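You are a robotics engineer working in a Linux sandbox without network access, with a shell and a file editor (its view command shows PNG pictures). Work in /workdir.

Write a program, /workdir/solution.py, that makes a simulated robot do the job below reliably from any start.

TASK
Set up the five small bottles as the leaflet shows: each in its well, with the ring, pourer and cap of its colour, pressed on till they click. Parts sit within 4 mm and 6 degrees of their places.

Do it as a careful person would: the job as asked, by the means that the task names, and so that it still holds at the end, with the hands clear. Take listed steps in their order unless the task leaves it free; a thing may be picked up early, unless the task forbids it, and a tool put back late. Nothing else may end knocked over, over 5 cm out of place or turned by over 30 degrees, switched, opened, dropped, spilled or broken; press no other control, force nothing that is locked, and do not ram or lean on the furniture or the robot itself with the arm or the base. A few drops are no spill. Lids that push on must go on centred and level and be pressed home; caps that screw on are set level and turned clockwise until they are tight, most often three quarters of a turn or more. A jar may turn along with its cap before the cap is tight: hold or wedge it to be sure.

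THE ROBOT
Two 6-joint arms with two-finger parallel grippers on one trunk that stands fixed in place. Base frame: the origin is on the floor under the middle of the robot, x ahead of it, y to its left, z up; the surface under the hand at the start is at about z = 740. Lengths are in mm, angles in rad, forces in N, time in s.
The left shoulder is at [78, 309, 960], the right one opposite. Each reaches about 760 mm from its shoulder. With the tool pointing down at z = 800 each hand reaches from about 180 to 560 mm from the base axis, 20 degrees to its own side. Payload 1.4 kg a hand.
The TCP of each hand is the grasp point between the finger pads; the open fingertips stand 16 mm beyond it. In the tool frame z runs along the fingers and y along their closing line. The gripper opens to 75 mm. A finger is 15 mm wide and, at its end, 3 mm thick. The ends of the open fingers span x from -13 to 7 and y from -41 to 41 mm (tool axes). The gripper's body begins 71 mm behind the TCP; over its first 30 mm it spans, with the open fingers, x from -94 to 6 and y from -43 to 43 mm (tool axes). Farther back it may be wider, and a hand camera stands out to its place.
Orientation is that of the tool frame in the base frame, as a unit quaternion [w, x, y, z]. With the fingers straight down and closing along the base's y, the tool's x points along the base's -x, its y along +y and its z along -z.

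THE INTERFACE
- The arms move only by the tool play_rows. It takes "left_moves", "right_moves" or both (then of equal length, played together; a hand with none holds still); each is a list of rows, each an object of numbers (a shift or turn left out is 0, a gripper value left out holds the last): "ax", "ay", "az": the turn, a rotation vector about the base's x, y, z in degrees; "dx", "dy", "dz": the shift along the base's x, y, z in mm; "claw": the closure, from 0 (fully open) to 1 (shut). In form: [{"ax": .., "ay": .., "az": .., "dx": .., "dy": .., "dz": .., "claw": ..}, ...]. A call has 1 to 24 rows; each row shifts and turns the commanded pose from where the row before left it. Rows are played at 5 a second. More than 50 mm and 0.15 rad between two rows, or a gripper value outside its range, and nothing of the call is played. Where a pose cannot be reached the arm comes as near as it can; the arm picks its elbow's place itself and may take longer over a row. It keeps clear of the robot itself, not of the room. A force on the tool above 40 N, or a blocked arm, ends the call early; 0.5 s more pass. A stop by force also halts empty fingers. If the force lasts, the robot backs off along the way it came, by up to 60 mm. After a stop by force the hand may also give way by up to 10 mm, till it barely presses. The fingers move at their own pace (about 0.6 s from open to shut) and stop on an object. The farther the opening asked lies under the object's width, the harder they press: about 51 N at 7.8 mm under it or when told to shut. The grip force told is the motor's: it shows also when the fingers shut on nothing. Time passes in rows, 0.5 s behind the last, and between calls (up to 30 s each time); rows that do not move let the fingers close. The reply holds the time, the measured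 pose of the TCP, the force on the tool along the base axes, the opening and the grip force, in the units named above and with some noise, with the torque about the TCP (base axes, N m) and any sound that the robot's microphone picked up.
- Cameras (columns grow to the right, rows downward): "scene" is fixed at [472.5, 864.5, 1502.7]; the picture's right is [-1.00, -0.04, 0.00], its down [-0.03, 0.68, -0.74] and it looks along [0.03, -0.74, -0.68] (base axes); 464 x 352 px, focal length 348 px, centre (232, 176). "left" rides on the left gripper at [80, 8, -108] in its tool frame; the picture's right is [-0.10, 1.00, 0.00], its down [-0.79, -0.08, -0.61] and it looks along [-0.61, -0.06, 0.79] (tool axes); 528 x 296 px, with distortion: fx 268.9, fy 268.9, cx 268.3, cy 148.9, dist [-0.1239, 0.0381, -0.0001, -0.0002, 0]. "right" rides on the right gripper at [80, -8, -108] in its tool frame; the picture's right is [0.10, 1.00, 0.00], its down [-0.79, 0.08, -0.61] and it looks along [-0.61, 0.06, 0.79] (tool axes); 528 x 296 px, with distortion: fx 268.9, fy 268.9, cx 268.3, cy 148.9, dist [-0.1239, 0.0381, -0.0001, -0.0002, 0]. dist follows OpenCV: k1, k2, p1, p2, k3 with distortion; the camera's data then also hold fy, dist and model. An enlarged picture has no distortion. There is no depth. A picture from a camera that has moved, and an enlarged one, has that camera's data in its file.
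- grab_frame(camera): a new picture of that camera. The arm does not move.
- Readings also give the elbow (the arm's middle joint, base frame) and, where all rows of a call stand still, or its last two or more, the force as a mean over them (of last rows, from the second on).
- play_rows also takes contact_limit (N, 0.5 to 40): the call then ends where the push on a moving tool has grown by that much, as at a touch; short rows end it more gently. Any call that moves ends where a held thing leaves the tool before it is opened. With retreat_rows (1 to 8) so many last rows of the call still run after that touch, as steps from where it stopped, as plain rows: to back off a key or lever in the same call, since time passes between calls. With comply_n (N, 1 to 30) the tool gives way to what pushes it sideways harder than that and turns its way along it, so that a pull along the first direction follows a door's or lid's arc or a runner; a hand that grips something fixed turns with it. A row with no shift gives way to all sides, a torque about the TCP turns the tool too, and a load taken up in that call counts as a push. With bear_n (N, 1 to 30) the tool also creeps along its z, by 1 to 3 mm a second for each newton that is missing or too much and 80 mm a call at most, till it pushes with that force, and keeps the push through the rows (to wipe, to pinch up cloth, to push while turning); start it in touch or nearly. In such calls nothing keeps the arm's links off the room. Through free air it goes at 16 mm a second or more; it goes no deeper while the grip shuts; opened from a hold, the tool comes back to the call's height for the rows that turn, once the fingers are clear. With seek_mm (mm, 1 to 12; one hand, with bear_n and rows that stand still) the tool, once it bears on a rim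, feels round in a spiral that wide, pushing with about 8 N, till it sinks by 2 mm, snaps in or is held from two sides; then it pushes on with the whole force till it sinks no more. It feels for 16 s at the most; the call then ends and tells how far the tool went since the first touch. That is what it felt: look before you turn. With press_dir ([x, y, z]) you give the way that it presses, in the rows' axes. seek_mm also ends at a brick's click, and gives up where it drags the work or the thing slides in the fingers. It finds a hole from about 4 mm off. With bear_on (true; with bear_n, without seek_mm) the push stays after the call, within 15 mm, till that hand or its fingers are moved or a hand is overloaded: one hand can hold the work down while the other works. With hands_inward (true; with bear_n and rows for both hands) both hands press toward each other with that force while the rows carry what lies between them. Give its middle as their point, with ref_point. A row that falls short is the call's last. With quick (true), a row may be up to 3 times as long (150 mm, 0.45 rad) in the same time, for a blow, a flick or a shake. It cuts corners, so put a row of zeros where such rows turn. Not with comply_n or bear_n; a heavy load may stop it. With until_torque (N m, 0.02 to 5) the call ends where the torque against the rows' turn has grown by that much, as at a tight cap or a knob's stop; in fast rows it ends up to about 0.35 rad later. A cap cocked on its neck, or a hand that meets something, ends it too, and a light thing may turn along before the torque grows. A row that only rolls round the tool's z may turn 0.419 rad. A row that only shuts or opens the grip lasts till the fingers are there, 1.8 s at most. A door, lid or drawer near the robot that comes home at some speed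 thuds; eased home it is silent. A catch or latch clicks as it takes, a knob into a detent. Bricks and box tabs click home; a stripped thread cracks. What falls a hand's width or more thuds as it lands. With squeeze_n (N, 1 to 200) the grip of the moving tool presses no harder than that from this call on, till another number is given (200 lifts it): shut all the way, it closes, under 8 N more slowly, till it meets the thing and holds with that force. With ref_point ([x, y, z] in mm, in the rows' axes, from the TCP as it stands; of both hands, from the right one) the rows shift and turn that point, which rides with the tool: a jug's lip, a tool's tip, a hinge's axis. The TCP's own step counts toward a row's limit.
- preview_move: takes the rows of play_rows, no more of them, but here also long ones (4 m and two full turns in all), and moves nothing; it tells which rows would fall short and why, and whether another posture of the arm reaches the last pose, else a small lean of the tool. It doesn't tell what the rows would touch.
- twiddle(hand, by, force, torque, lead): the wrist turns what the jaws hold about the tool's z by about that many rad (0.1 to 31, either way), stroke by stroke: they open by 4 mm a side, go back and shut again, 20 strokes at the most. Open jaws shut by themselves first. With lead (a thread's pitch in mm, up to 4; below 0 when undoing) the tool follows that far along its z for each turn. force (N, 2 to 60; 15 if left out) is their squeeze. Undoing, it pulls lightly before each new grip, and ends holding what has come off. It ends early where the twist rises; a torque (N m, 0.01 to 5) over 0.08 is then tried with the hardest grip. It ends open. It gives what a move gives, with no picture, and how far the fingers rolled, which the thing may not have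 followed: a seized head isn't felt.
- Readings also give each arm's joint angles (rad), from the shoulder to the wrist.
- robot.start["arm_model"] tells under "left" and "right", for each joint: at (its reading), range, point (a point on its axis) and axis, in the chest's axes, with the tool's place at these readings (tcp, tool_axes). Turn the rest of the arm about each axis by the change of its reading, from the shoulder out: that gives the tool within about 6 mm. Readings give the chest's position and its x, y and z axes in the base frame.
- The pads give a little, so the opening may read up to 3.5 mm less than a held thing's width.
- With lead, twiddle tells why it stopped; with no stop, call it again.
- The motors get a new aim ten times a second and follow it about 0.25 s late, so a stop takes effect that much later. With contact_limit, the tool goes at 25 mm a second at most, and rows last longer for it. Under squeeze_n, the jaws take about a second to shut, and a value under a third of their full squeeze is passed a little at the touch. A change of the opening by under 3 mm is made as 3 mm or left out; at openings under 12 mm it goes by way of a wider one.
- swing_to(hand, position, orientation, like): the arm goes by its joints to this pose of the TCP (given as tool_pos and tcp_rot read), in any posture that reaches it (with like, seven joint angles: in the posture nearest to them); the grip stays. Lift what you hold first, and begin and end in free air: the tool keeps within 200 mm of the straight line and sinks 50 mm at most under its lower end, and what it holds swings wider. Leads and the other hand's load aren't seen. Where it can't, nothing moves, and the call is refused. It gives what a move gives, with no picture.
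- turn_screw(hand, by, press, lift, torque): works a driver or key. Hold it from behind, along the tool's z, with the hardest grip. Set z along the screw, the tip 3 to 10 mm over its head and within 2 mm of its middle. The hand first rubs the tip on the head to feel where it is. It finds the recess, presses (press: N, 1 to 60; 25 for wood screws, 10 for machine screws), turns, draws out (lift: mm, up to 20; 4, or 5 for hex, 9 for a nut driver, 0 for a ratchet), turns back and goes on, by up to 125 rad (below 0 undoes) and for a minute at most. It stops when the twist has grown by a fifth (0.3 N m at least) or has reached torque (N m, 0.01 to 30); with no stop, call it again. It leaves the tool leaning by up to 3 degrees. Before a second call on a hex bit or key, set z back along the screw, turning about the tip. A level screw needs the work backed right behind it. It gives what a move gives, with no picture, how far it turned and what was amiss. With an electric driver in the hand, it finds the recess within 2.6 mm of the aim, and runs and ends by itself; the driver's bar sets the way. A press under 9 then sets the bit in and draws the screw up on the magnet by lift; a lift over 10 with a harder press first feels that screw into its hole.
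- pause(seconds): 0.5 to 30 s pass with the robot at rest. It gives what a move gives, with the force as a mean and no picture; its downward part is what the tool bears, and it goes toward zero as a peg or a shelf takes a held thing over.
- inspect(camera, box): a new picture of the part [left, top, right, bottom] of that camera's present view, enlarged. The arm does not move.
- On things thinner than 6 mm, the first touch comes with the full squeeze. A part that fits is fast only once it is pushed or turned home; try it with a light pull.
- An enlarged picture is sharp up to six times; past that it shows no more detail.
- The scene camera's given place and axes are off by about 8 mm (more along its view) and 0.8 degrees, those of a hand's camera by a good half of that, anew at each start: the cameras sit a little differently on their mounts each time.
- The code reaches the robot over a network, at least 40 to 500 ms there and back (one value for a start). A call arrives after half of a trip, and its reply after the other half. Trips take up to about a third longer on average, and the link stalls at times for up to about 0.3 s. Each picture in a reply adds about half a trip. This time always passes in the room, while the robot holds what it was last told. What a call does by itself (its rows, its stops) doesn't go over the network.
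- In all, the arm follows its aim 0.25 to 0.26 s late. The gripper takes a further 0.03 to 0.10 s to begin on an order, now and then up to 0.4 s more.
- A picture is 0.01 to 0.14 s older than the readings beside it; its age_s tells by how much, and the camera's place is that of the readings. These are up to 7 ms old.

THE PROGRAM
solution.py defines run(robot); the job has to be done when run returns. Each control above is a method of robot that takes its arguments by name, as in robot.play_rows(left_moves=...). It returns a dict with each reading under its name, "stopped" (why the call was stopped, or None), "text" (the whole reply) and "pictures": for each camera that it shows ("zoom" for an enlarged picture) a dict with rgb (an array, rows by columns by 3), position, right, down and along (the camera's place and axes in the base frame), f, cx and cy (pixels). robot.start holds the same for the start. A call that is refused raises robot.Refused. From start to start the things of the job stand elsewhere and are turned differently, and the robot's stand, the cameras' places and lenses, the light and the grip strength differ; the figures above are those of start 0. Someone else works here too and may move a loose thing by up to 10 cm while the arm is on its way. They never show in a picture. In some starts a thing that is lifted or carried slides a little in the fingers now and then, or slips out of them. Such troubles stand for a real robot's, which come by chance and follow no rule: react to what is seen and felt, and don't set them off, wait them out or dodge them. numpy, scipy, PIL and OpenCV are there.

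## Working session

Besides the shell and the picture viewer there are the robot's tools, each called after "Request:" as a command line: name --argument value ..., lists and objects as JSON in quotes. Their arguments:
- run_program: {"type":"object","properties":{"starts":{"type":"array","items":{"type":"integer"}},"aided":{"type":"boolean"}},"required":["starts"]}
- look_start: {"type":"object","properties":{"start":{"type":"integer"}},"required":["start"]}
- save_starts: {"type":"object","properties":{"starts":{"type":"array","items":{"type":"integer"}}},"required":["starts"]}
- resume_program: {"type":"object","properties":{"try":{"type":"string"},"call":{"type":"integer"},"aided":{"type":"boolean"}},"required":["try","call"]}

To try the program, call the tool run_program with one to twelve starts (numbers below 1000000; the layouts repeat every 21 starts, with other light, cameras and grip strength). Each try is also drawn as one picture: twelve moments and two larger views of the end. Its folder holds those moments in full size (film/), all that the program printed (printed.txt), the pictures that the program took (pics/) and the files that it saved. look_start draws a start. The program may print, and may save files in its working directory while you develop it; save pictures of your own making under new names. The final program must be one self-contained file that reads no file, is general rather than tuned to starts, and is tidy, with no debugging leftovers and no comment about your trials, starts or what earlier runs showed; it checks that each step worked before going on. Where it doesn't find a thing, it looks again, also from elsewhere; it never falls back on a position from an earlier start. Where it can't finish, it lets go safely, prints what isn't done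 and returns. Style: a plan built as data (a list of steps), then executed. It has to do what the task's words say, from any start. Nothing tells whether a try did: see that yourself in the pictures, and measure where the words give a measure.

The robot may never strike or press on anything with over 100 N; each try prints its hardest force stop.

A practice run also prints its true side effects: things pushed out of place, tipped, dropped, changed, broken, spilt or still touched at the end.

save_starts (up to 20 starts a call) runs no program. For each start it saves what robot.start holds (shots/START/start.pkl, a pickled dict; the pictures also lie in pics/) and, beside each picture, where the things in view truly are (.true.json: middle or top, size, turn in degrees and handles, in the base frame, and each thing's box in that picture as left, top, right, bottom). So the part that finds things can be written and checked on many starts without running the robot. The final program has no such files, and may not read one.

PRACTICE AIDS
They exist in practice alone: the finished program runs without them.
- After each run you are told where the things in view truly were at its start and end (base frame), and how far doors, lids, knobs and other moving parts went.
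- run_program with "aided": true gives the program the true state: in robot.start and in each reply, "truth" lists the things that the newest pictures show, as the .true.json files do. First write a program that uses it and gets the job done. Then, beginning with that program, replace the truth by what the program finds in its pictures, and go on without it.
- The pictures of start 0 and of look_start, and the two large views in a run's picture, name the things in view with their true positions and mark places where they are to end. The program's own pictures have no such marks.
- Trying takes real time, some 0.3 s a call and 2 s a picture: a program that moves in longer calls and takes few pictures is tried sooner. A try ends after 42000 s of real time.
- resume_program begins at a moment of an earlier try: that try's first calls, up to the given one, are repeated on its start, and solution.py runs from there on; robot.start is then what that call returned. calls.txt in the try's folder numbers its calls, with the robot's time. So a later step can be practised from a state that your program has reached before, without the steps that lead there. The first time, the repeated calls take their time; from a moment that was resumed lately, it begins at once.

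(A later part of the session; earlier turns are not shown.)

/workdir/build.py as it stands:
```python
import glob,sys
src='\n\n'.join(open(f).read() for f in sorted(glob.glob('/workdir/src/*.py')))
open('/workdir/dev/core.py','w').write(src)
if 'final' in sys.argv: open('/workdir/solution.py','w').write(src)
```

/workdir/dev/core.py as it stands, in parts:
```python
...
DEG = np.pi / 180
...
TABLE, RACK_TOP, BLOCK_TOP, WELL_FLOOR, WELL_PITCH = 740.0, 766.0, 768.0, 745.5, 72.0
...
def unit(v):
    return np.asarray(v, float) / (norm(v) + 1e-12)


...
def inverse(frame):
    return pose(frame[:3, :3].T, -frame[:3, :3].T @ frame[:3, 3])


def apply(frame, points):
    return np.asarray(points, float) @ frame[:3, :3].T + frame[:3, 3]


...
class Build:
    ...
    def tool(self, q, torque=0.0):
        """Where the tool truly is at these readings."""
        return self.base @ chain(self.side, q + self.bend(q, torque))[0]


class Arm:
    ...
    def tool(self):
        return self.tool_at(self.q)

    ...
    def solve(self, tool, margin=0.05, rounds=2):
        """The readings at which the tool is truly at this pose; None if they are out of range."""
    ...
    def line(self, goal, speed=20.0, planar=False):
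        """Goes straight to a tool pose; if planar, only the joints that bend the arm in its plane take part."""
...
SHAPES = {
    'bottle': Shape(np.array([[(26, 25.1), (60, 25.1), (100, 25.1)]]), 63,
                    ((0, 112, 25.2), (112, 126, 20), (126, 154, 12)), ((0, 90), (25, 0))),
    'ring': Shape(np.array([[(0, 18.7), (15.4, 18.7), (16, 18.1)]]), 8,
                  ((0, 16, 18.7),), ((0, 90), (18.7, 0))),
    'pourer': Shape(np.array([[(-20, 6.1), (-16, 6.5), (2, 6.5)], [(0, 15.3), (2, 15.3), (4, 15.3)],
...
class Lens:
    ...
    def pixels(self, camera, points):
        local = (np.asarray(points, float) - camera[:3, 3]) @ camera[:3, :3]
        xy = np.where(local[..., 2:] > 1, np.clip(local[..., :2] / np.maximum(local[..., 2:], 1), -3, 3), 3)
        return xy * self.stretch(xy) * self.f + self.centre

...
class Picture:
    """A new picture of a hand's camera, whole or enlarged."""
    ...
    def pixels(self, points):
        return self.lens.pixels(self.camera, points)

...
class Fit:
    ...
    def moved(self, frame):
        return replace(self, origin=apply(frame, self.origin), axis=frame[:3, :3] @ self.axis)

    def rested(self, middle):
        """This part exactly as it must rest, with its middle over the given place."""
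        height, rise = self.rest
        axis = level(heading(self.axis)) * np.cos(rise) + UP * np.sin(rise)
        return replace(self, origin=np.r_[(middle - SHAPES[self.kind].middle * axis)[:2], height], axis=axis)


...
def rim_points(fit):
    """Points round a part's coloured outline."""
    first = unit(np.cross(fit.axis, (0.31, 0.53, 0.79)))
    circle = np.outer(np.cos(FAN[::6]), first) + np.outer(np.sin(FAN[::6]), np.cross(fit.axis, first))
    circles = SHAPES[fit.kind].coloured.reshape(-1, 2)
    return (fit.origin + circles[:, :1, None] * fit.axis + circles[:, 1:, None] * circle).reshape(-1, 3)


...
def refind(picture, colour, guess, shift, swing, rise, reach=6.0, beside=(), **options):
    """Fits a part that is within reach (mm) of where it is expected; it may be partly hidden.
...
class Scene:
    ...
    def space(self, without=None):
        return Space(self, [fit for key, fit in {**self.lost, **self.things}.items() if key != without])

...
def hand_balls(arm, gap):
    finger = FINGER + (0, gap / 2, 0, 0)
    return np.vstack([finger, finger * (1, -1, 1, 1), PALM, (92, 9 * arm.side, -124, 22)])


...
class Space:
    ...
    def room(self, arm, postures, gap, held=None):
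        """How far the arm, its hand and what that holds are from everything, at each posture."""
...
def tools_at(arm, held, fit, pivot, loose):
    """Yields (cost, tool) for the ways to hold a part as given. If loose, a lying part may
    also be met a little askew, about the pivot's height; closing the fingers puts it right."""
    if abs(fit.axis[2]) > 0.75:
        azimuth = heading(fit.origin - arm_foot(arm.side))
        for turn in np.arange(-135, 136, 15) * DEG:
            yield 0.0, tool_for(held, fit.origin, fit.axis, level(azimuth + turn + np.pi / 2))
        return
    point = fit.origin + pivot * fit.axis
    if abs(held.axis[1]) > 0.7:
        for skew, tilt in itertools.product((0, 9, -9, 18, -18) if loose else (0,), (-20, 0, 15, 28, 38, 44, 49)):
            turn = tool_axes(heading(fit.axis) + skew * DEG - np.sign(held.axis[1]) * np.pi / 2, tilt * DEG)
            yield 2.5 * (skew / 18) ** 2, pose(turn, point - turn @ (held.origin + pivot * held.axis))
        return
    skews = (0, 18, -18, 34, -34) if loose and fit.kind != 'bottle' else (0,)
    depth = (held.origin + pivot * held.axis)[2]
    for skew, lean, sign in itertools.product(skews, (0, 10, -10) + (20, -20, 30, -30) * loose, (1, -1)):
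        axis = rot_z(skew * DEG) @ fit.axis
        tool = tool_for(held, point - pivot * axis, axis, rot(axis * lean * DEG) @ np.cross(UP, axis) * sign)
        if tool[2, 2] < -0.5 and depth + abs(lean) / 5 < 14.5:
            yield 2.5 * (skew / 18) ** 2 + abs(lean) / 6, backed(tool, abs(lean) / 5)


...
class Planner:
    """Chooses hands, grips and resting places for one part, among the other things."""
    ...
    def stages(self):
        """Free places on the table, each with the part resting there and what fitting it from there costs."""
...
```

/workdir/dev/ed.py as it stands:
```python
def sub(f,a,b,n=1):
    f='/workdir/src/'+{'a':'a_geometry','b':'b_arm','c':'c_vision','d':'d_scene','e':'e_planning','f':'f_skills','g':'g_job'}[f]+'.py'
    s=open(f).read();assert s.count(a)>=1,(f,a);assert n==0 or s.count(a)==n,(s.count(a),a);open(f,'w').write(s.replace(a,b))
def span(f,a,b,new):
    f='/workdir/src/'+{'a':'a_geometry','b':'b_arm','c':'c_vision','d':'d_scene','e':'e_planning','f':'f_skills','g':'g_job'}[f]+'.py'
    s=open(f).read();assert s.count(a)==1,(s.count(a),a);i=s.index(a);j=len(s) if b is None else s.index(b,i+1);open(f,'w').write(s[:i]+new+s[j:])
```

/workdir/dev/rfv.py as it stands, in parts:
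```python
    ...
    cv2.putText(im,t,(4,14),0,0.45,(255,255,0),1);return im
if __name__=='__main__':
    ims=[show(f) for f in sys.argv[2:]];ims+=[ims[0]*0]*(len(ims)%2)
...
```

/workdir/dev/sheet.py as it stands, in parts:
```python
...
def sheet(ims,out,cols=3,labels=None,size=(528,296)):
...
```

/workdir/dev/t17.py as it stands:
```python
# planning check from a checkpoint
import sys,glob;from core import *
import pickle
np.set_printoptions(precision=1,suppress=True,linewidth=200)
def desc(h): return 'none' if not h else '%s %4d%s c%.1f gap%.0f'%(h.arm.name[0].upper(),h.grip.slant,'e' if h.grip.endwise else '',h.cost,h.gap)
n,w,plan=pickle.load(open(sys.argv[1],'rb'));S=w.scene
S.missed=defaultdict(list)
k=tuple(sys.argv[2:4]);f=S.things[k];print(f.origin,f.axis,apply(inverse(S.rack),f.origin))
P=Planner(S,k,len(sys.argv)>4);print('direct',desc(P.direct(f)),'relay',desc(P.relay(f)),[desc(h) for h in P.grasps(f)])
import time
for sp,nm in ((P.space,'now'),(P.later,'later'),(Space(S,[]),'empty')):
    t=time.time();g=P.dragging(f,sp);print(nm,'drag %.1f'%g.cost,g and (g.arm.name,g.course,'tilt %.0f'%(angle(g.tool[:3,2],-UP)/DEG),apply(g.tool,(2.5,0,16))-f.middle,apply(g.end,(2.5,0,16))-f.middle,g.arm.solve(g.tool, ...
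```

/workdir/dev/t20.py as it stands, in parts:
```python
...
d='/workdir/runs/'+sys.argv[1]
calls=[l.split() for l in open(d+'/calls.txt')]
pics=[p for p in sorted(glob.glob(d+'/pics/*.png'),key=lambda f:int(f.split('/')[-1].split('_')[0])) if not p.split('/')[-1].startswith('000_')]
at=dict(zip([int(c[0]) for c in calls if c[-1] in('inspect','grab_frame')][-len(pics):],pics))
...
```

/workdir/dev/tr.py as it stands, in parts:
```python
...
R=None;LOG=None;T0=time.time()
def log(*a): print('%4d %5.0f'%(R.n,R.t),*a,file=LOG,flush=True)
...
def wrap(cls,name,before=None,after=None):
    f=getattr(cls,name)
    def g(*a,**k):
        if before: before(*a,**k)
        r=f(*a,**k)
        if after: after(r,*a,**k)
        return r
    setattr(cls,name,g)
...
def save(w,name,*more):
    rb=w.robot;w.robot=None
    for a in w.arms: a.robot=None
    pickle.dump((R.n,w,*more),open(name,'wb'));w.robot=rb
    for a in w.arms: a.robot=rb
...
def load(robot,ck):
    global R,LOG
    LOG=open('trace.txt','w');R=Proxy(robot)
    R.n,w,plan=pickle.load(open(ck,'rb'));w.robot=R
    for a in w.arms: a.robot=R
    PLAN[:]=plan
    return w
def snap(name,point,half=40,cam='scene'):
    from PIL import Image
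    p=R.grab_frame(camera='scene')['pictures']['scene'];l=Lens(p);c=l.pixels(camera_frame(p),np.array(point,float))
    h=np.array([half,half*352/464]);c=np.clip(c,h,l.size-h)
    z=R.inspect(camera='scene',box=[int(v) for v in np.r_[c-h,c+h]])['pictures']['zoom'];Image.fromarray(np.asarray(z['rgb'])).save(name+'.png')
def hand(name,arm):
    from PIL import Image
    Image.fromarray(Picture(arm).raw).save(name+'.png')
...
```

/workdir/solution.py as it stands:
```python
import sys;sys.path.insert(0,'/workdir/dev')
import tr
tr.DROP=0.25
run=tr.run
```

View /workdir/pics/sheet.png

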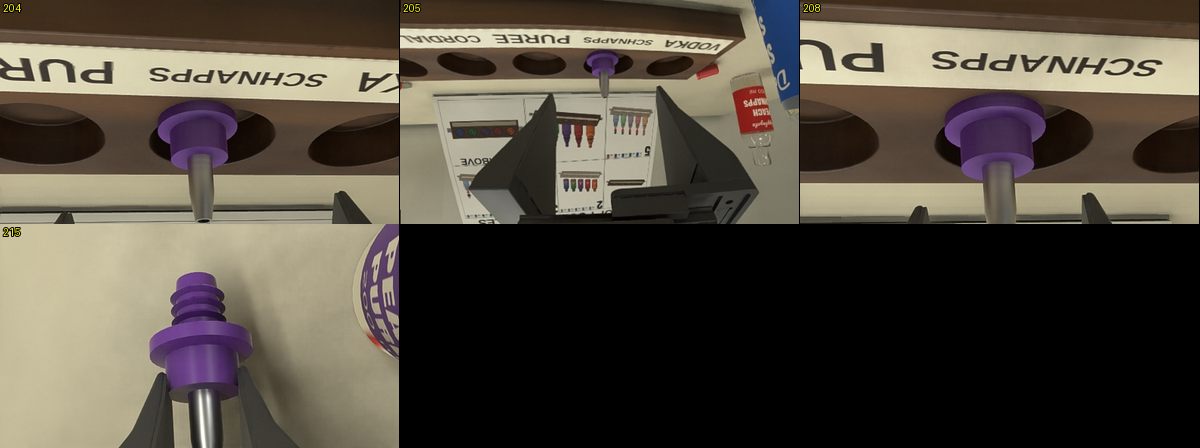

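```bash
cd /workdir/dev && python3 t17.py ../runs/059_start52/ck_0183.pkl pourer purple early | head -2; cat > /tmp/e.py <<'EOF'
import sys;sys.path.insert(0,'/workdir/dev')
from ed import *
sub('e','''        if tool[2, 2] < -0.5 and depth + abs(lean) / 5 < 14.5:''','''        if tool[2, 2] < -0.5 and (not lean or depth + abs(lean) / 5 < 14.5):''')
EOF
python3 /tmp/e.py; cd ..; python3 build.py; cd dev; python3 t17.py ../runs/059_start52/ck_0183.pkl pourer purple early | head -2;  python3 t17.py ../runs/059_start56/ck_0162.pkl pourer orange early | head -2; grep -v ">>" ../runs/059_start46/trace.txt | awk '$1>=230 && $1<=250' | cut -c1-180;  grep -v ">>" ../runs/059_start53/trace.txt | awk '$1>=305 && $1<=324' | cut -c1-180; ls ../runs/059_start46/ck_02* ../runs/059_start53/ck_03*
```

```text
[511.7 290.3 765.5] [-0. -0.  1.] [-63.6 -12.5  -0.5]
direct L   25 c1.0 gap40 relay none ['L   25 c1.0 gap40', 'L   40 c1.0 gap40']
[511.7 290.3 765.5] [-0. -0.  1.] [-63.6 -12.5  -0.5]
direct L   25 c1.0 gap40 relay none ['L   25 c1.0 gap40', 'L   40 c1.0 gap40']
[495.6  95.5 765.5] [-0.  0.  1.] [ -9.8 -11.   -0.5]
direct L   25 c1.0 gap40 relay R   40 c2.4 gap40 ['R   40 c1.0 gap40', 'L   25 c1.0 gap40', 'L   40 c1.0 gap40', 'R   25 c2.7 gap40']
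 230   309  reached err [ 0.6 -0.2 -0.1] turn 0.3
 231   310    shut 24.7
 232   310     refind bottle d [ 2.  -1.  -2.5] tilt 0.6 mis 0.15 cov 91
 233   313  picked gap 24.7 bottle [111.4  -2.5  99.1] ax [-77   1 -64] mis 0.15 cov 91
 233   313 put_in
 235   318 DROPPED ('bottle', 'red') row 13 at [ 562.7  470.2 1027.8] inland -191
 235   318    give up was stopped: test drop q [-20.1  30.2  47.   56.3  87.8   0.2] tool [ 557.8  470.7 1113.9] gap 0.0
 235   318 !! the red bottle: the left arm was stopped: test drop
 238   322 search ('bottle', 'red')
 248   333  found bottle [487.5 482.  765. ] ax [-89 -46   0] mis 0.23 cov 205
 248   333 drag
 248   333 !! the red bottle: no hand can take it
 248   333 ===== fit ('bottle', 'purple') real 396
 248   333 pick ('bottle', 'purple') left 50 c0.0 gap42 
 305   406    shut 23.8
 306   406     refind bottle d [-1.1 -0.4  0.2] tilt 0.5 mis 0.16 cov 84
 307   408  picked gap 23.8 bottle [111.6   0.1  94.9] ax [-77   0 -64] mis 0.16 cov 84
 307   408 put_in
 309   413 DROPPED ('bottle', 'green') row 15 at [ 562.1  324.  1032.6] inland 253
 309   413    give up was stopped: test drop q [-2.4 18.7 63.3 44.4 91.2  0.2] tool [ 559.6  324.5 1116.1] gap 0.0
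 309   413 !! the green bottle: the left arm was stopped: test drop
 312   418 search ('bottle', 'green')
 323   429  found bottle [458.7 387.8 765. ] ax [-98  19   0] mis 0.20 cov 221
 323   429 drag
 323   429 !! the green bottle: no hand can take it
 323   429 ===== fit ('bottle', 'blue') real 506
 323   429 pick ('bottle', 'blue') left 50 c0.0 gap42 
../runs/059_start46/ck_0215.pkl
../runs/059_start46/ck_0248.pkl
../runs/059_start46/ck_0281.pkl
../runs/059_start53/ck_0323.pkl
../runs/059_start53/ck_0379.pkl
```

```bash
cd /workdir/dev && cat > /tmp/d.py <<'EOF'
import sys;sys.path.insert(0,'/workdir/dev')
import pickle,glob
from core import *
np.set_printoptions(precision=1,suppress=True,linewidth=200)
n,w,plan=pickle.load(open('/workdir/runs/059_start52/ck_0183.pkl','rb'));S=w.scene
P=Planner(S,('pourer','purple'),True);arm=w.arms[0]
for g in P.grips[:2]:
  for cost,fit,_ in P.stages[:12]:
    lift,rise=SHAPES['pourer'].rests[1];fit=replace(fit,rest=(TABLE+lift,rise*DEG)).rested(fit.middle)
    print(g.slant,'%.1f'%cost,fit.origin,[(round(t[2,2],2),None if arm.solve(t) is None else round(float(P.space.room(arm,[arm.solve(t)],g.width+11)[0]),1)) for c,t in tools_at(arm,g.held,fit,0,False)])
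tiles=[]
for d in sorted(glob.glob('/workdir/runs/059_*')):
    n,w,plan=pickle.load(open(sorted(glob.glob(d+'/ck_*'))[0],'rb'));S=w.scene
    im=np.zeros((270,570//1,3),np.uint8)
    px=lambda p:(int((900-p[1])/3),int((900-p[0])/3))
    for x,y,e in S.table: cv2.circle(im,px((x,y)),2,(0,int(min(255,60+e)),0),-1)
    for k,f in S.things.items(): cv2.circle(im,px(f.middle),3,(0,0,255),-1)
    cv2.line(im,px(apply(S.rack,(-190,0,0))),px(apply(S.rack,(190,0,0))),(255,255,255),2)
    cv2.line(im,px(apply(S.leaflet,(-210,0,0))),px(apply(S.leaflet,(210,0,0))),(255,255,0),2)
    cv2.putText(im,d[-2:],(5,20),0,0.7,(255,255,255));tiles.append(im)
cv2.imwrite('/workdir/pics/tables.png',np.vstack([np.hstack(tiles[i:i+2]) for i in range(0,8,2)]))
EOF
python3 /tmp/d.py
```

```text
25 0.0 [ 340.  -200.   753.9] [(np.float64(-0.77), None)]
25 0.0 [ 340.  -200.   753.9] [(np.float64(-0.77), None)]
25 0.0 [ 340.  -200.   753.9] [(np.float64(-0.77), None)]
25 0.0 [ 340.  -200.   753.9] [(np.float64(-0.77), None)]
25 0.0 [ 340.  -200.   753.9] [(np.float64(-0.77), None)]
25 0.0 [ 340.  -200.   753.9] [(np.float64(-0.77), None)]
25 0.1 [ 280.  -200.   753.9] [(np.float64(-0.77), None)]
25 0.1 [ 280.  -200.   753.9] [(np.float64(-0.77), None)]
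25 0.1 [ 280.  -200.   753.9] [(np.float64(-0.77), None)]
25 0.1 [ 280.  -200.   753.9] [(np.float64(-0.77), None)]
25 0.1 [ 280.  -200.   753.9] [(np.float64(-0.77), None)]
25 0.1 [ 280.  -200.   753.9] [(np.float64(-0.77), None)]
40 0.0 [ 340.  -200.   753.9] [(np.float64(-0.91), None)]
40 0.0 [ 340.  -200.   753.9] [(np.float64(-0.91), None)]
40 0.0 [ 340.  -200.   753.9] [(np.float64(-0.91), None)]
40 0.0 [ 340.  -200.   753.9] [(np.float64(-0.91), None)]
40 0.0 [ 340.  -200.   753.9] [(np.float64(-0.91), None)]
40 0.0 [ 340.  -200.   753.9] [(np.float64(-0.91), None)]
40 0.1 [ 280.  -200.   753.9] [(np.float64(-0.91), None)]
40 0.1 [ 280.  -200.   753.9] [(np.float64(-0.91), None)]
40 0.1 [ 280.  -200.   753.9] [(np.float64(-0.91), None)]
40 0.1 [ 280.  -200.   753.9] [(np.float64(-0.91), None)]
40 0.1 [ 280.  -200.   753.9] [(np.float64(-0.91), None)]
40 0.1 [ 280.  -200.   753.9] [(np.float64(-0.91), -33.3)]
```

View /workdir/pics/tables.png

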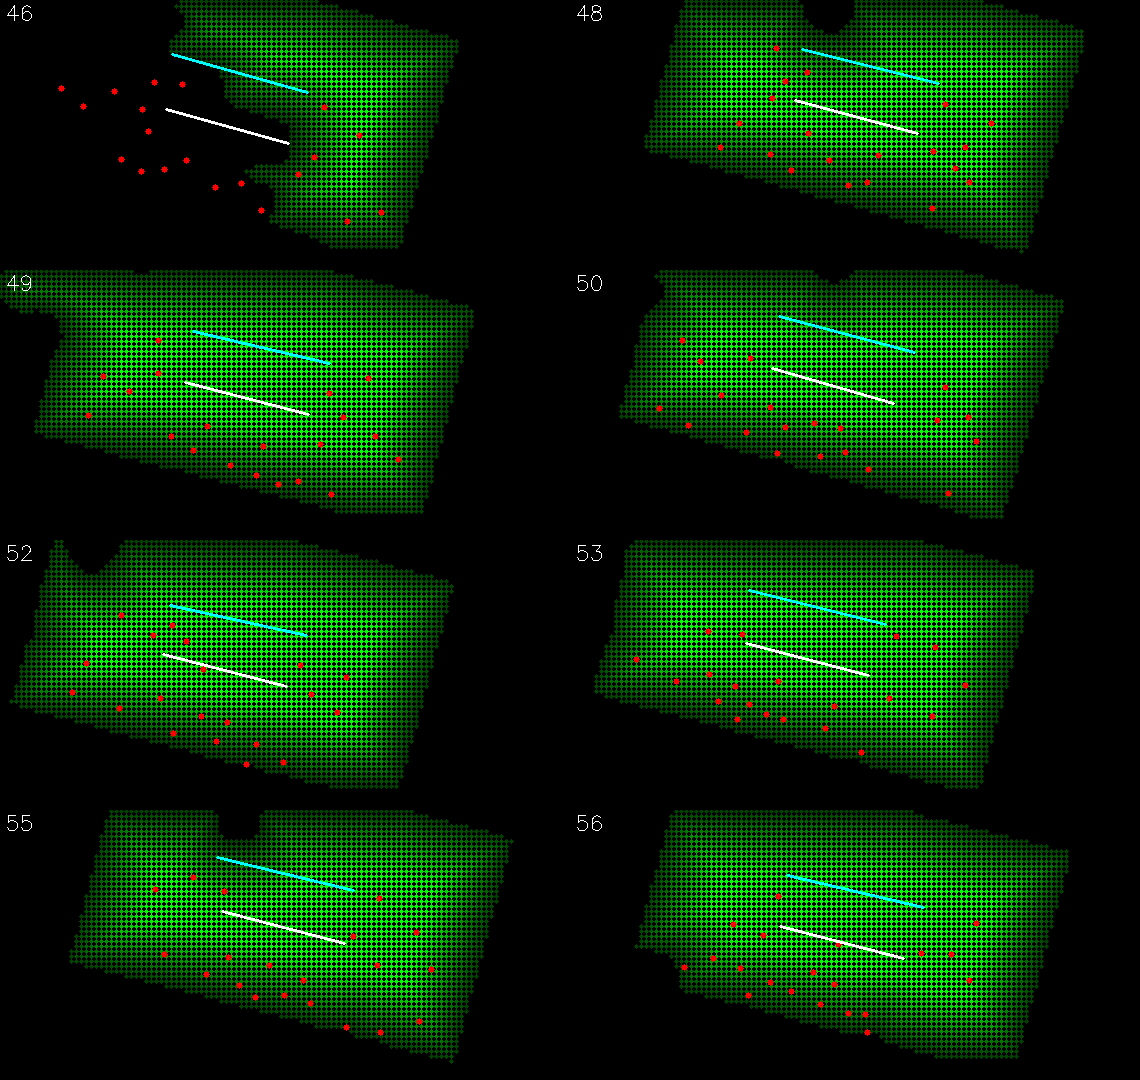

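```bash
cd /workdir/dev && t(){ grep -v ">>" ../runs/059_start$1/trace.txt | awk -v a=$2 -v b=$3 '$1>=a && $1<=b' | cut -c1-170; echo; }; t 46 712 800; t 49 664 690; t 49 824 900; t 55 150 176; ls ../runs/059_start53/ck_16*; python3 t17.py ../runs/059_start53/ck_1642.pkl cap blue
```

```text
 713  1066  measure pourer [ 365.9 -227.2  755.8] ax [ 50 -81 -31] mis 0.13 cov 123 was [ 370.  -230.   755.8]
 715  1068  measure pourer [ 365.9 -227.2  755.8] ax [ 50 -81 -31] mis 0.12 cov 125 was [ 365.9 -227.2  755.8]
 718  1072  last look [-7.6 46.8 97.2 53.8 67.8 46. ]
 719  1072     refind pourer d [0.2 1.6 0.8] tilt 0.5 mis 0.11 cov 122
 721  1076    settle from [-1.4  3.2 -6.1]
 724  1079    give up met something q [-8.5 51.3 98.1 50.8 63.5 47.1] tool [ 378.6 -246.6  763.5] gap 39.5
 724  1079 !! the blue pourer: the right arm met something
 727  1083 pick ('pourer', 'blue') right 90 c0.6 gap40 
 731  1087  measure pourer [ 365.8 -226.8  755.8] ax [ 50 -81 -31] mis 0.06 cov 131 was [ 365.9 -227.2  755.8]
 734  1091  last look [ -4.   39.1 105.4  46.2  73.9  51.3]
 735  1091     refind pourer d [0.6 0.4 0.6] tilt 0.5 mis 0.05 cov 124
 739  1097    settle from [-2.9  2.1 -4.8]
 743  1101    give up met something q [ -4.2  43.2 106.6  41.3  71.8  52.2] tool [ 376.9 -242.1  763.4] gap 39.5
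 743  1101 !! the blue pourer: the right arm met something
 746  1105 pick ('pourer', 'blue') right 74 c0.7 gap40 
 750  1110  measure pourer [ 365.6 -226.5  755.8] ax [ 50 -81 -31] mis 0.16 cov 117 was [ 365.8 -226.8  755.8]
 753  1113  last look [-9.7 53.  90.6 60.3 63.6 41.7]
 754  1113     refind pourer d [0.5 1.3 1.5] tilt 0.2 mis 0.14 cov 120
 758  1119    settle from [-3.9  3.9 -6.2]
 761  1122    give up met something q [-10.2  56.5  92.6  56.6  58.7  43.7] tool [ 381.  -246.8  763.5] gap 39.5
 761  1122 !! the blue pourer: the right arm met something
 764  1126 pick ('pourer', 'blue') right 81 c1.3 gap40 
 768  1130  measure pourer [ 365.6 -225.7  755.8] ax [ 51 -81 -31] mis 0.10 cov 125 was [ 365.6 -226.5  755.8]
 771  1134  last look [-7.4 46.5 97.6 53.7 67.8 46.1]
 772  1134     refind pourer d [0.7 0.1 0.9] tilt 0.4 mis 0.10 cov 121
 777  1140    settle from [-2.5  3.1 -6.2]
 780  1143    give up met something q [-7.9 50.3 99.2 49.3 64.1 47.2] tool [ 378.9 -245.   763.4] gap 39.9
 780  1143 !! the blue pourer: the right arm met something
 783  1148 pick ('pourer', 'blue') right 90 c1.6 gap40 
 787  1152  measure pourer [ 366.2 -226.7  755.8] ax [ 50 -81 -31] mis 0.06 cov 131 was [ 365.6 -225.7  755.8]
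 790  1156  last look [ -4.1  39.3 105.3  46.   73.8  51.3]
 791  1156     refind pourer d [ 0.5 -0.1  0.7] tilt 0.4 mis 0.05 cov 122
 794  1160    settle from [-0.3  0.7 -5.1]
 800  1166  reached err [-0.8  0.4 -4.7] turn 0.2

 665   959  measure pourer [287.2  17.  755.8] ax [ 50  81 -31] mis 0.04 cov 121 was [287.2  16.7 755.8]
 667   963  last look [ 53.4  32.1 109.4  21.4  88.6  -7. ]
 668   963     refind pourer d [ 1.1  0.1 -0.1] tilt 0.4 mis 0.16 cov 59
 669   966    settle from [-5.3 -6.3 -6.6]
 673   970    give up met something q [ 53.4  36.2 106.9  19.   89.   -6.6] tool [300.6  34.7 772.6] gap 15.8
 673   970 !! the purple pourer: the right arm met something
 676   974 pick ('pourer', 'purple') right 108 c7.5 gap16 relay
 680   981  measure pourer [279.   22.  755.8] ax [ 64  70 -31] mis 0.04 cov 121 was [287.2  17.  755.8]
 682   983  measure pourer [279.   22.  755.8] ax [ 64  70 -31] mis 0.04 cov 121 was [279.   22.  755.8]
 684   987  last look [53.8 51.  74.6 57.5 90.3  4.6]
 685   987     refind pourer d [ 1.   0.1 -0.8] tilt 0.7 mis 0.03 cov 111

 824  1206 DROPPED ('pourer', 'blue') row 3 at [272.1 -82.6 844.5] inland 77
 824  1206    give up was stopped: test drop q [ 60.2  37.6  92.6  68.5 106.3 -37.8] tool [269.  -64.1 848.2] gap 0.0
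 824  1206 !! the blue pourer: the right arm was stopped: test drop
 827  1211 search ('pourer', 'blue')
 832  1217  found pourer [250.1   4.7 755.8] ax [ 27 -91 -31] mis 0.26 cov 109
 832  1217 pick ('pourer', 'blue') left 90 c2.6 gap40 
 837  1229     refind pourer d [-0.1  0.2  0.7] tilt 0.7 mis 0.21 cov 95
 837  1229  measure pourer [249.    4.6 753.9] ax [ 17 -89  42] mis 0.21 cov 95 was [250.1   4.7 755.8]
 839  1233  last look [ 56.4  19.1 128.7   8.5  80.7 -17. ]
 840  1233     refind pourer d [1.7 1.3 1.7] tilt 2.9 mis 0.28 cov 76
 840  1233  drift [1.9 0.4 0. ]
 843  1237  reached err [-0.3  0.3 -0.2] turn 0.2
 844  1239    shut 20.6
 845  1239     refind pourer d [-0.1  0.1  1.4] tilt 6.9 mis 0.19 cov 74
 846  1241  picked gap 20.6 pourer [13.9 -0.1  6.2] ax [-99   1  12] mis 0.19 cov 74
 846  1241 put_in
 846  1241 !! the blue pourer: it cannot be put in as it is held
 847  1242 put_down
 850  1247     refind pourer d [-0.  -0.   0.1] tilt 2.7 mis 0.04 cov 88
 855  1255  left at pourer [370.  160.  755.8] ax [ -7 -95 -31] mis 1.00 cov 0
 855  1255 pick ('pourer', 'blue') left 81 c0.3 gap40 
 859  1260  measure pourer [369.  158.5 755.8] ax [ -8 -95 -31] mis 0.03 cov 118 was [370.  160.  755.8]
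 861  1265  last look [ 45.4  50.4  86.8  60.4 111.2 -42.8]
 862  1265     refind pourer d [-0.  -0.7  0.2] tilt 1.0 mis 0.06 cov 127
 864  1268    settle from [-1.1  3.3 -5.3]
 868  1272    give up met something q [ 44.   53.   89.   56.1 111.8 -44.6] tool [369.  138.  763.6] gap 39.7
 868  1272 !! the blue pourer: the left arm met something
 871  1276 pick ('pourer', 'blue') left 81 c1.3 gap40 
 875  1281  measure pourer [369.8 159.  755.8] ax [ -8 -95 -31] mis 0.03 cov 118 was [369.  158.5 755.8]
 877  1285  last look [ 45.2  50.7  87.   59.9 111.4 -43.1]
 878  1285     refind pourer d [-0.6 -1.2  0.5] tilt 1.0 mis 0.06 cov 124
 880  1289    settle from [-0.3  3.7 -5.1]
 884  1293    give up met something q [ 44.   53.   89.   56.2 111.8 -44.5] tool [368.6 138.4 763.6] gap 39.7
 884  1293 !! the blue pourer: the left arm met something
 887  1297 ===== fit ('pourer', 'blue') real 1120
 887  1297 pick ('pourer', 'blue') left 90 c2.4 gap40 
 891  1302  measure pourer [369.6 158.8 755.8] ax [ -8 -95 -31] mis 0.04 cov 118 was [369.8 159.  755.8]
 893  1306  last look [ 41.9  43.3  95.2  52.4 105.1 -48. ]
 894  1306     refind pourer d [-0.8 -1.   0.6] tilt 1.1 mis 0.04 cov 118
 896  1309  reached err [-0.1 -0.4 -0.3] turn 0.2
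 897  1310    shut 20.6
 898  1310     refind pourer d [0.4 0.7 0.9] tilt 0.9 mis 0.05 cov 88
 899  1313  picked gap 20.6 pourer [13.4  0.3  7.1] ax [-100   -1    2] mis 0.05 cov 88
 899  1313 put_in

 162   133 rack [547.2  48.9] -104.73148293894683 lost []
 162   133 ===== fit ('bottle', 'orange') real 259
 162   133 pick ('bottle', 'orange') right 80 c3.5 gap42 
 166   168  measure bottle [ 424.1 -391.5  740. ] ax [  0   0 100] mis 0.11 cov 216 was [ 422.9 -393.6  740. ]
 169   173  last look [-14.4   8.5 171.8 -78.7  90.    3.9]
 171   176  reached err [-0.4 -0.5  0. ] turn 0.2
 172   178    shut 24.5
 173   178     refind bottle d [-0.9  0.2  0.2] tilt 0.3 mis 0.22 cov 83
 174   180  picked gap 24.5 bottle [141.4  -0.3  28.4] ax [-98   0 -18] mis 0.22 cov 83
 174   180 put_in
 174   180 !! the orange bottle: it cannot be put in as it is held
 175   182 put_down

../runs/059_start53/ck_1642.pkl
../runs/059_start53/ck_1646.pkl
../runs/059_start53/ck_1654.pkl
[350.9 387.8 749.3] [ 0.8  0.6 -0. ] [-145.4 -234.3  -16.7]
direct none relay none []
now drag inf Hold(cost=inf, arm=None, tool=None, gap=None, held=None, grip=None, end=None, course=None) effort inf 2.7s
later drag inf Hold(cost=inf, arm=None, tool=None, gap=None, held=None, grip=None, end=None, course=None) effort inf 2.6s
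empty drag 0.0 ('left', 0, 'tilt 0', array([-20.8,   0. ,  -0.8]), array([24.2,  0. , -0.8]), array([ -9.6,  26.1, 127.4,  24.3,  91.7, -81.5])) effort 0.0 0.6s
```

```bash
cd /workdir && ls runs/059_start46/ck_0[67]* && grep -v ">>" runs/059_start46/trace.txt | awk '$1>=690 && $1<=713' | cut -c1-150 && cat > solution.py <<'EOF'
import sys;sys.path.insert(0,'/workdir/dev')
import tr,core,glob,numpy as np
from core import *
tr.TRIM=True
def run(robot):
    w=tr.load(robot,[f for f in sorted(glob.glob('/workdir/runs/059_start46/ck_*')) if int(f[-8:-4])<713][-1])
    def before(a,why):
        tr.log(tr.R.last['text']);tr.hand('h1',a);tr.snap('s1',a.tool[:3,3]+(0,0,60),45)
    tr.wrap(core.Arm,'give_up',before)
    try: w.fit(('pourer','blue'))
    except core.Trouble as e: print(e)
EOF
```

```text
runs/059_start46/ck_0682.pkl
 690  1030  last look [16.8 62.5 52.7 64.2 88.1 -5.4]
 691  1030     refind pourer d [-0.1  0.9  0. ] tilt 0.9 mis 0.06 cov 124
 697  1038  reached err [-0.   0.6  0.5] turn 0.5
 698  1039    shut 14.4
 699  1041  picked gap 14.4 pourer [13.7  0.  13.4] ax [95  0 32] mis 1.00 cov 0
 699  1041 put_down
 703  1048     refind pourer d [-0.3 -0.1  0.5] tilt 2.3 mis 0.09 cov 90
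 708  1057  left at pourer [ 370.  -230.   755.8] ax [ 48 -82 -31] mis 1.00 cov 0
 708  1057 pick ('pourer', 'blue') right 81 c0.3 gap40 
 713  1066  measure pourer [ 365.9 -227.2  755.8] ax [ 50 -81 -31] mis 0.13 cov 123 was [ 370.  -230.   755.8]
```

Request:
resume_program --try "runs/059_start46" --call 682

```text
start 46: the program ran to its end; ended at 1084 s after 49 calls; force stops 0; side effects: none; picture: runs/060_start46/film.png
truly, at the start (base frame, mm): small vodka bottle middle [263.0, -244.0, 817.0], turned 151.0 degrees; orange neck ring middle [411.0, 540.0, 748.0], turned -42.0 degrees; small schnapps bottle middle [568.0, 655.0, 817.0], turned -84.0 degrees; red neck ring middle [342.0, 178.0, 748.0], turned 149.0 degrees; small puree bottle middle [570.0, -66.0, 817.0], turned -16.0 degrees; purple neck ring middle [374.0, 480.0, 748.0], turned -59.0 degrees; small cordial bottle middle [625.0, 720.0, 817.0], turned 151.0 degrees; green neck ring middle [636.0, 359.0, 748.0], turned -28.0 degrees; small syrup bottle middle [612.0, 563.0, 817.0], turned -63.0 degrees; blue neck ring middle [408.0, 344.0, 748.0], turned -16.0 degrees; orange pourer middle [257.0, 110.0, 753.0], turned -67.0 degrees; orange dust cap middle [643.0, 443.0, 749.0], turned 52.0 degrees; red pourer middle [414.0, -33.0, 753.0], turned 101.0 degrees; red dust cap middle [330.0, 257.0, 749.0], turned 19.0 degrees; purple pourer middle [373.0, -1.0, 752.0], turned -118.0 degrees; purple dust cap middle [493.0, 461.0, 749.0], turned 140.0 degrees
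truly, at the end (base frame, mm): small vodka bottle middle [547.0, 363.0, 823.0], turned -130.0 degrees; orange neck ring middle [547.0, 363.0, 880.0], turned -69.0 degrees; small schnapps bottle middle [410.0, 449.0, 763.0], turned -61.0 degrees; red neck ring middle [342.0, 178.0, 748.0], turned 149.0 degrees; small puree bottle middle [510.0, 224.0, 823.0], turned 8.0 degrees; purple neck ring middle [510.0, 224.0, 880.0], turned 16.0 degrees; small cordial bottle middle [492.0, 155.0, 823.0], turned 90.0 degrees; green neck ring middle [492.0, 154.0, 880.0], turned -53.0 degrees; small syrup bottle middle [472.0, 86.0, 823.0], turned -116.0 degrees; blue neck ring middle [473.0, 85.0, 880.0], turned -50.0 degrees; orange pourer middle [547.0, 363.0, 911.0], turned 176.0 degrees; orange dust cap middle [643.0, 443.0, 749.0], turned 52.0 degrees; red pourer middle [414.0, -33.0, 753.0], turned 101.0 degrees; red dust cap middle [330.0, 257.0, 749.0], turned 19.0 degrees; purple pourer middle [510.0, 224.0, 911.0], turned -167.0 degrees; purple dust cap middle [488.0, 442.0, 748.0], turned 166.0 degrees
[731] the right arm met something
```

```bash
cd /workdir && d=$(ls -d runs/* | tail -1); tail -42 $d/trace.txt | grep -v "^left_\|^chest" | cut -c1-220; python3 -c "
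from PIL import Image
a,b=Image.open('$d/s1.png'),Image.open('$d/h1.png');im=Image.new('RGB',(a.width+b.width,max(a.height,b.height)));im.paste(a,(0,0));im.paste(b,(a.width,0));im.save('pics/sheet.png')"
```

```text
 697  1038      nudge right w0.0 j2 want -0.12 got -0.14 lag 0.47>-0.78 | j3 want 0.00 got -0.71 lag 1.06>0.45 | j4 want 0.69 got 1.86 lag -0.72>-0.46 |
 698  1039      nudge right w0.0 j2 want 0.40 got 0.31 lag -0.78>0.80 | j3 want 0.00 got -0.30 lag 0.45>0.05 | j4 want -0.56 got -0.14 lag -0.46>-0.23 |
 699  1040      nudge right w0.0 j2 want 0.25 got -0.02 lag 0.80>1.04 | j4 want 0.00 got -0.19 lag -0.23>0.25 |
 700  1041      nudge right w0.0 j2 want 0.25 got 0.17 lag 1.04>1.05 |
 700  1041  reached err [-0.4  0.3 -0.6] turn 0.9
 701  1042    shut 14.4
 702  1044  picked gap 14.4 pourer [13.4  0.  14.1] ax [95  0 32] mis 1.00 cov 0
 702  1044 put_down
 706  1052     refind pourer d [-0.5  0.4  1.1] tilt 2.5 mis 0.10 cov 96
 711  1060  left at pourer [ 370.  -230.   755.8] ax [ 48 -82 -31] mis 1.00 cov 0
 711  1060 pick ('pourer', 'blue') right 81 c0.3 gap40 
 716  1069  measure pourer [ 364.9 -225.2  755.8] ax [ 50 -81 -31] mis 0.11 cov 123 was [ 370.  -230.   755.8]
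 718  1071  measure pourer [ 364.9 -225.3  755.8] ax [ 50 -81 -31] mis 0.11 cov 125 was [ 364.9 -225.2  755.8]
 721  1075  last look [-7.4 46.3 97.9 53.4 67.7 46.2]
 722  1075     refind pourer d [0.6 0.2 0.6] tilt 0.3 mis 0.11 cov 121
 724  1079    settle from [-1.6  1.8 -6.1]
 725  1080      nudge right w0.0 j2 want 1.21 got 0.14 lag 1.15>1.89 | j4 want -0.63 got 0.10 lag -2.41>-1.28 | j5 want -0.62 got -0.43 lag -0.77>-0.84 |
 726  1081      nudge right w0.0 j1 want 0.00 got -0.34 lag 0.07>0.41 | j2 want 1.08 got 0.52 lag 1.89>1.99 | j3 want 0.00 got -0.63 lag -0.09>0.51 | j4 want -0.71 got 0.65 lag -1.28>-2.42 | j6 want 0.00 got -0.20 lag 0.
 727  1082      nudge right w0.0 j1 want 0.00 got -0.48 lag 0.41>0.55 | j2 want 1.24 got 0.61 lag 1.99>2.06 | j3 want 0.00 got -0.47 lag 0.51>0.35 | j4 want -0.61 got 0.54 lag -2.42>-2.31 | j5 want -0.96 got -1.03 lag -0
 728  1083      nudge right w0.0 j1 want 0.00 got -0.31 lag 0.55>0.38 | j2 want 1.30 got 0.32 lag 2.06>2.41 | j3 want 0.00 got -0.30 lag 0.35>0.18 | j4 want -0.54 got 0.28 lag -2.31>-1.98 | j5 want -0.97 got -0.49 lag -0
 728  1083 time_s: 1082.6
right_tool_pos: [372.3, -238.7, 759.1]
right_tcp_rot: [-0.227, 0.473, 0.84, 0.142]
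right_ft_force: [-0.8, -3.0, 5.9]
right_torque: [-0.15, 0.1, 0.08]
right_finger_gap: 39.5
right_gripper_force: 0.8
right_joint angles: [-0.122, 0.88, 0.0, 1.723, 0.876, 1.14, 0.827]
right_elbow: [282.1, -326.9, 1127.9]
right joints allow a turn about the tool's z of: [1.222, -2.967]
 731  1083    give up met something q [-7.  50.4 98.7 50.2 65.3 47.4] tool [ 377.  -242.8  763.4] gap 39.5
 731  1083 !! the right arm met something
```

View /workdir/pics/sheet.png

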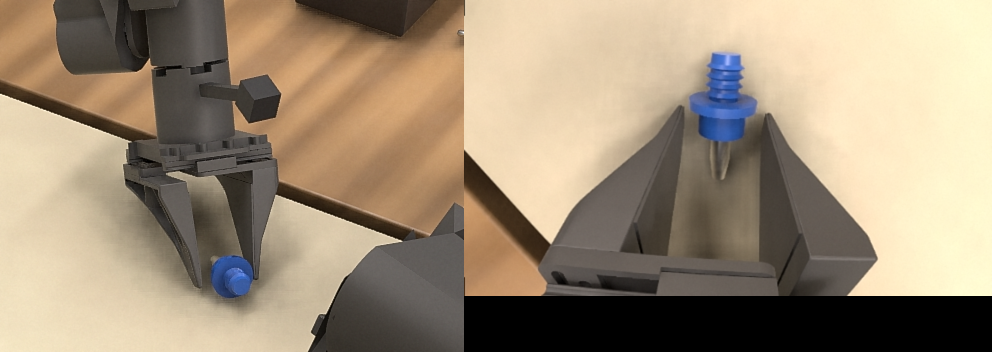

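```bash
cd /workdir/dev && ls ../runs/060_start46/pics | tail -8 && cat > /tmp/d.py <<'EOF'
import sys;sys.path.insert(0,'/workdir/dev')
import pickle,glob,json
from core import *
from PIL import Image
np.set_printoptions(precision=2,suppress=True,linewidth=200)
n,w,plan=pickle.load(open('/workdir/runs/059_start46/ck_0682.pkl','rb'));S=w.scene
arm=w.arms[1]
print(arm.build.numbers[:6]/DEG,arm.build.numbers[6:10]/DEG*1e3,arm.build.numbers[10:13],arm.build.numbers[13:16]/DEG,arm.build.numbers[16:19],arm.build.numbers[19:]/DEG)
f=sorted(glob.glob('/workdir/runs/060_start46/pics/*right.png'))[-1];j=json.load(open(f[:-4]+'.json'));j['rgb']=np.array(Image.open(f).convert('RGB'))
arm.q=arm.reading=np.array([-0.122, 0.88, 1.723, 0.876, 1.14, 0.827])
class R:
    def grab_frame(s,camera): return {'pictures':{camera:j}}
arm.robot=R();p=Picture(arm)
g=Fit('pourer',np.array([364.9,-225.3,755.8]),unit([50,-81,-31]))
for sh in (2,10):
    fit=refind(p,'blue',g,sh,0.1,0.1,8);print(fit.origin,fit.axis,fit.misfit,fit.covered,'in tool',fit.moved(inverse(arm.tool)).origin)
print('tool',arm.tool[:3,3],'tips',apply(arm.tool,[(-2,20,16),(7,20,16),(-2,-20,16)]))
im=cv2.resize(p.raw,None,fx=3,fy=3,interpolation=cv2.INTER_CUBIC)
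hb=hand_balls(arm,39.5)
for pt in [(6.2,21.2,16),(6.2,-21.2,16),(-2,20,16),(-2,-20,16),(-13,20,0),(-13,-20,0),(-94,20,-71)]:
    cv2.circle(im,tuple(int(v) for v in p.pixels(apply(arm.tool,pt))*3+1),3,(255,0,0),-1)
for pt in rim_points(g): cv2.circle(im,tuple(int(v) for v in p.pixels(pt)*3+1),1,(255,255,0),-1)
Image.fromarray(im[100:800,400:1200]).save('/workdir/pics/sheet.png')
EOF
python3 /tmp/d.py
```

```text
777_zoom.json
777_zoom.png
784_right.json
784_right.png
785_scene.json
785_scene.png
786_zoom.json
786_zoom.png
[-0.24 -0.07 -0.49  1.35  1.6   0.77] [0.04 0.01 0.44 1.39] [5.19 2.31 2.23] [-0.1  -0.72 -0.17] [-8.19  5.78 14.26] [ 0.34  0.   -0.12]
[ 365.76 -224.55  755.64] [ 0.5  -0.81 -0.31] 0.0991781070524486 119.5909395078322 in tool [14.82 -0.32 17.12]
[ 365.76 -224.55  755.64] [ 0.5  -0.81 -0.31] 0.09918835993913126 119.5909395078322 in tool [14.82 -0.32 17.12]
tool [ 376.93 -242.76  763.17] tips [[ 390.93 -227.3   748.16]
 [ 386.98 -220.56  752.62]
 [ 356.48 -247.64  748.4 ]]
```

View /workdir/pics/sheet.png

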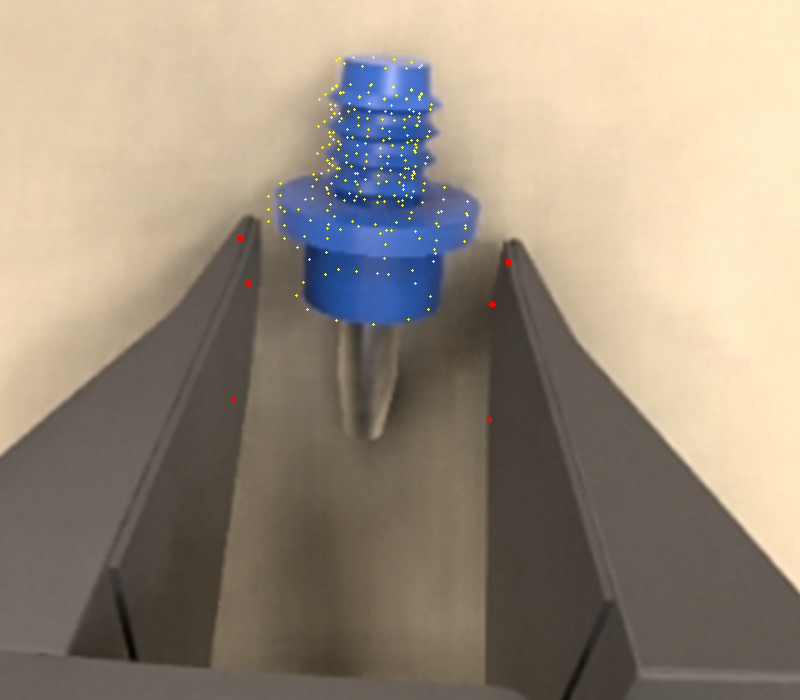

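```bash
cd /workdir/dev && cat > t21.py <<'EOF'
# fingertip detection check: t21.py run... 
import sys,glob,json,pickle
from core import *
import core
from PIL import Image
np.set_printoptions(precision=1,suppress=True,linewidth=200)
def tips_of(d):
    """fingertip pictures of both arms, as stubs"""
    calls=[l.split() for l in open(d+'/calls.txt')]
    pics=[p for p in sorted(glob.glob(d+'/pics/*.png'),key=lambda f:int(f.split('/')[-1].split('_')[0])) if not p.split('/')[-1].startswith('000_')]
    out={'left':[],'right':[]};name=None;cnt={'left':0,'right':0};last=None
    for p in pics:
        tag=p.split('_')[-1][:-4]
        if tag in out:
            if name and cnt[name]%2==1 and cnt[name]<=12: out[name].append(last)
            name=tag;cnt[name]+=1
            if cnt['right']>12 or cnt['left']>12: break
        last=p
    res={}
    for name,fs in out.items():
        res[name]=[]
        for f in fs:
            j=json.load(open(f[:-4]+'.json'));j['rgb']=np.array(Image.open(f).convert('RGB'))
            p=Picture.__new__(Picture);p.raw=j['rgb'];p.lens=Lens(j);res[name].append(p)
    return res
if __name__=='__main__':
    tiles=[]
    for r in sys.argv[1:]:
        d='/workdir/runs/'+r;n,w,plan=pickle.load(open(sorted(glob.glob(d+'/ck_*'))[0],'rb'));T=tips_of(d)
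        for arm in w.arms:
            ps=T[arm.name];print(r,arm.name,len(ps),arm.usual[16:19],arm.build.numbers[16:19])
            im=np.max([p.raw for p in ps],axis=0).copy();m=im.max(2)<105
            im[m^ndimage.binary_erosion(m)]=(255,0,0)
            cv2.putText(im,r[-2:]+arm.name,(200,20),0,0.7,(0,0,255));tiles.append(im[40:260])
    Image.fromarray(np.vstack([np.hstack(tiles[i:i+2]) for i in range(0,len(tiles),2)])).save('/workdir/pics/sheet.png')
EOF
python3 t21.py 059_start46 059_start49 059_start50 059_start53
```

```text
059_start46 left 6 [ 2.5  1.5 -3.8] [ 1.9  1.4 -3.9]
059_start46 right 6 [-7.4  5.6 15. ] [-8.2  5.8 14.3]
059_start49 left 6 [-1.1  3.3  5.7] [-1.1  3.1  5.8]
059_start49 right 6 [0.1 0.6 5.8] [-0.1  0.5  5.9]
059_start50 left 6 [ 2.   4.1 -1.5] [ 1.7  4.  -1.4]
059_start50 right 6 [-3.6 -7.3 -1.2] [-3.8 -7.  -1.3]
059_start53 left 6 [ 2.7 -3.4  1.9] [ 2.5 -3.6  1.8]
059_start53 right 6 [-11.6  -1.4  10.4] [-12.   -1.3  10.5]
```

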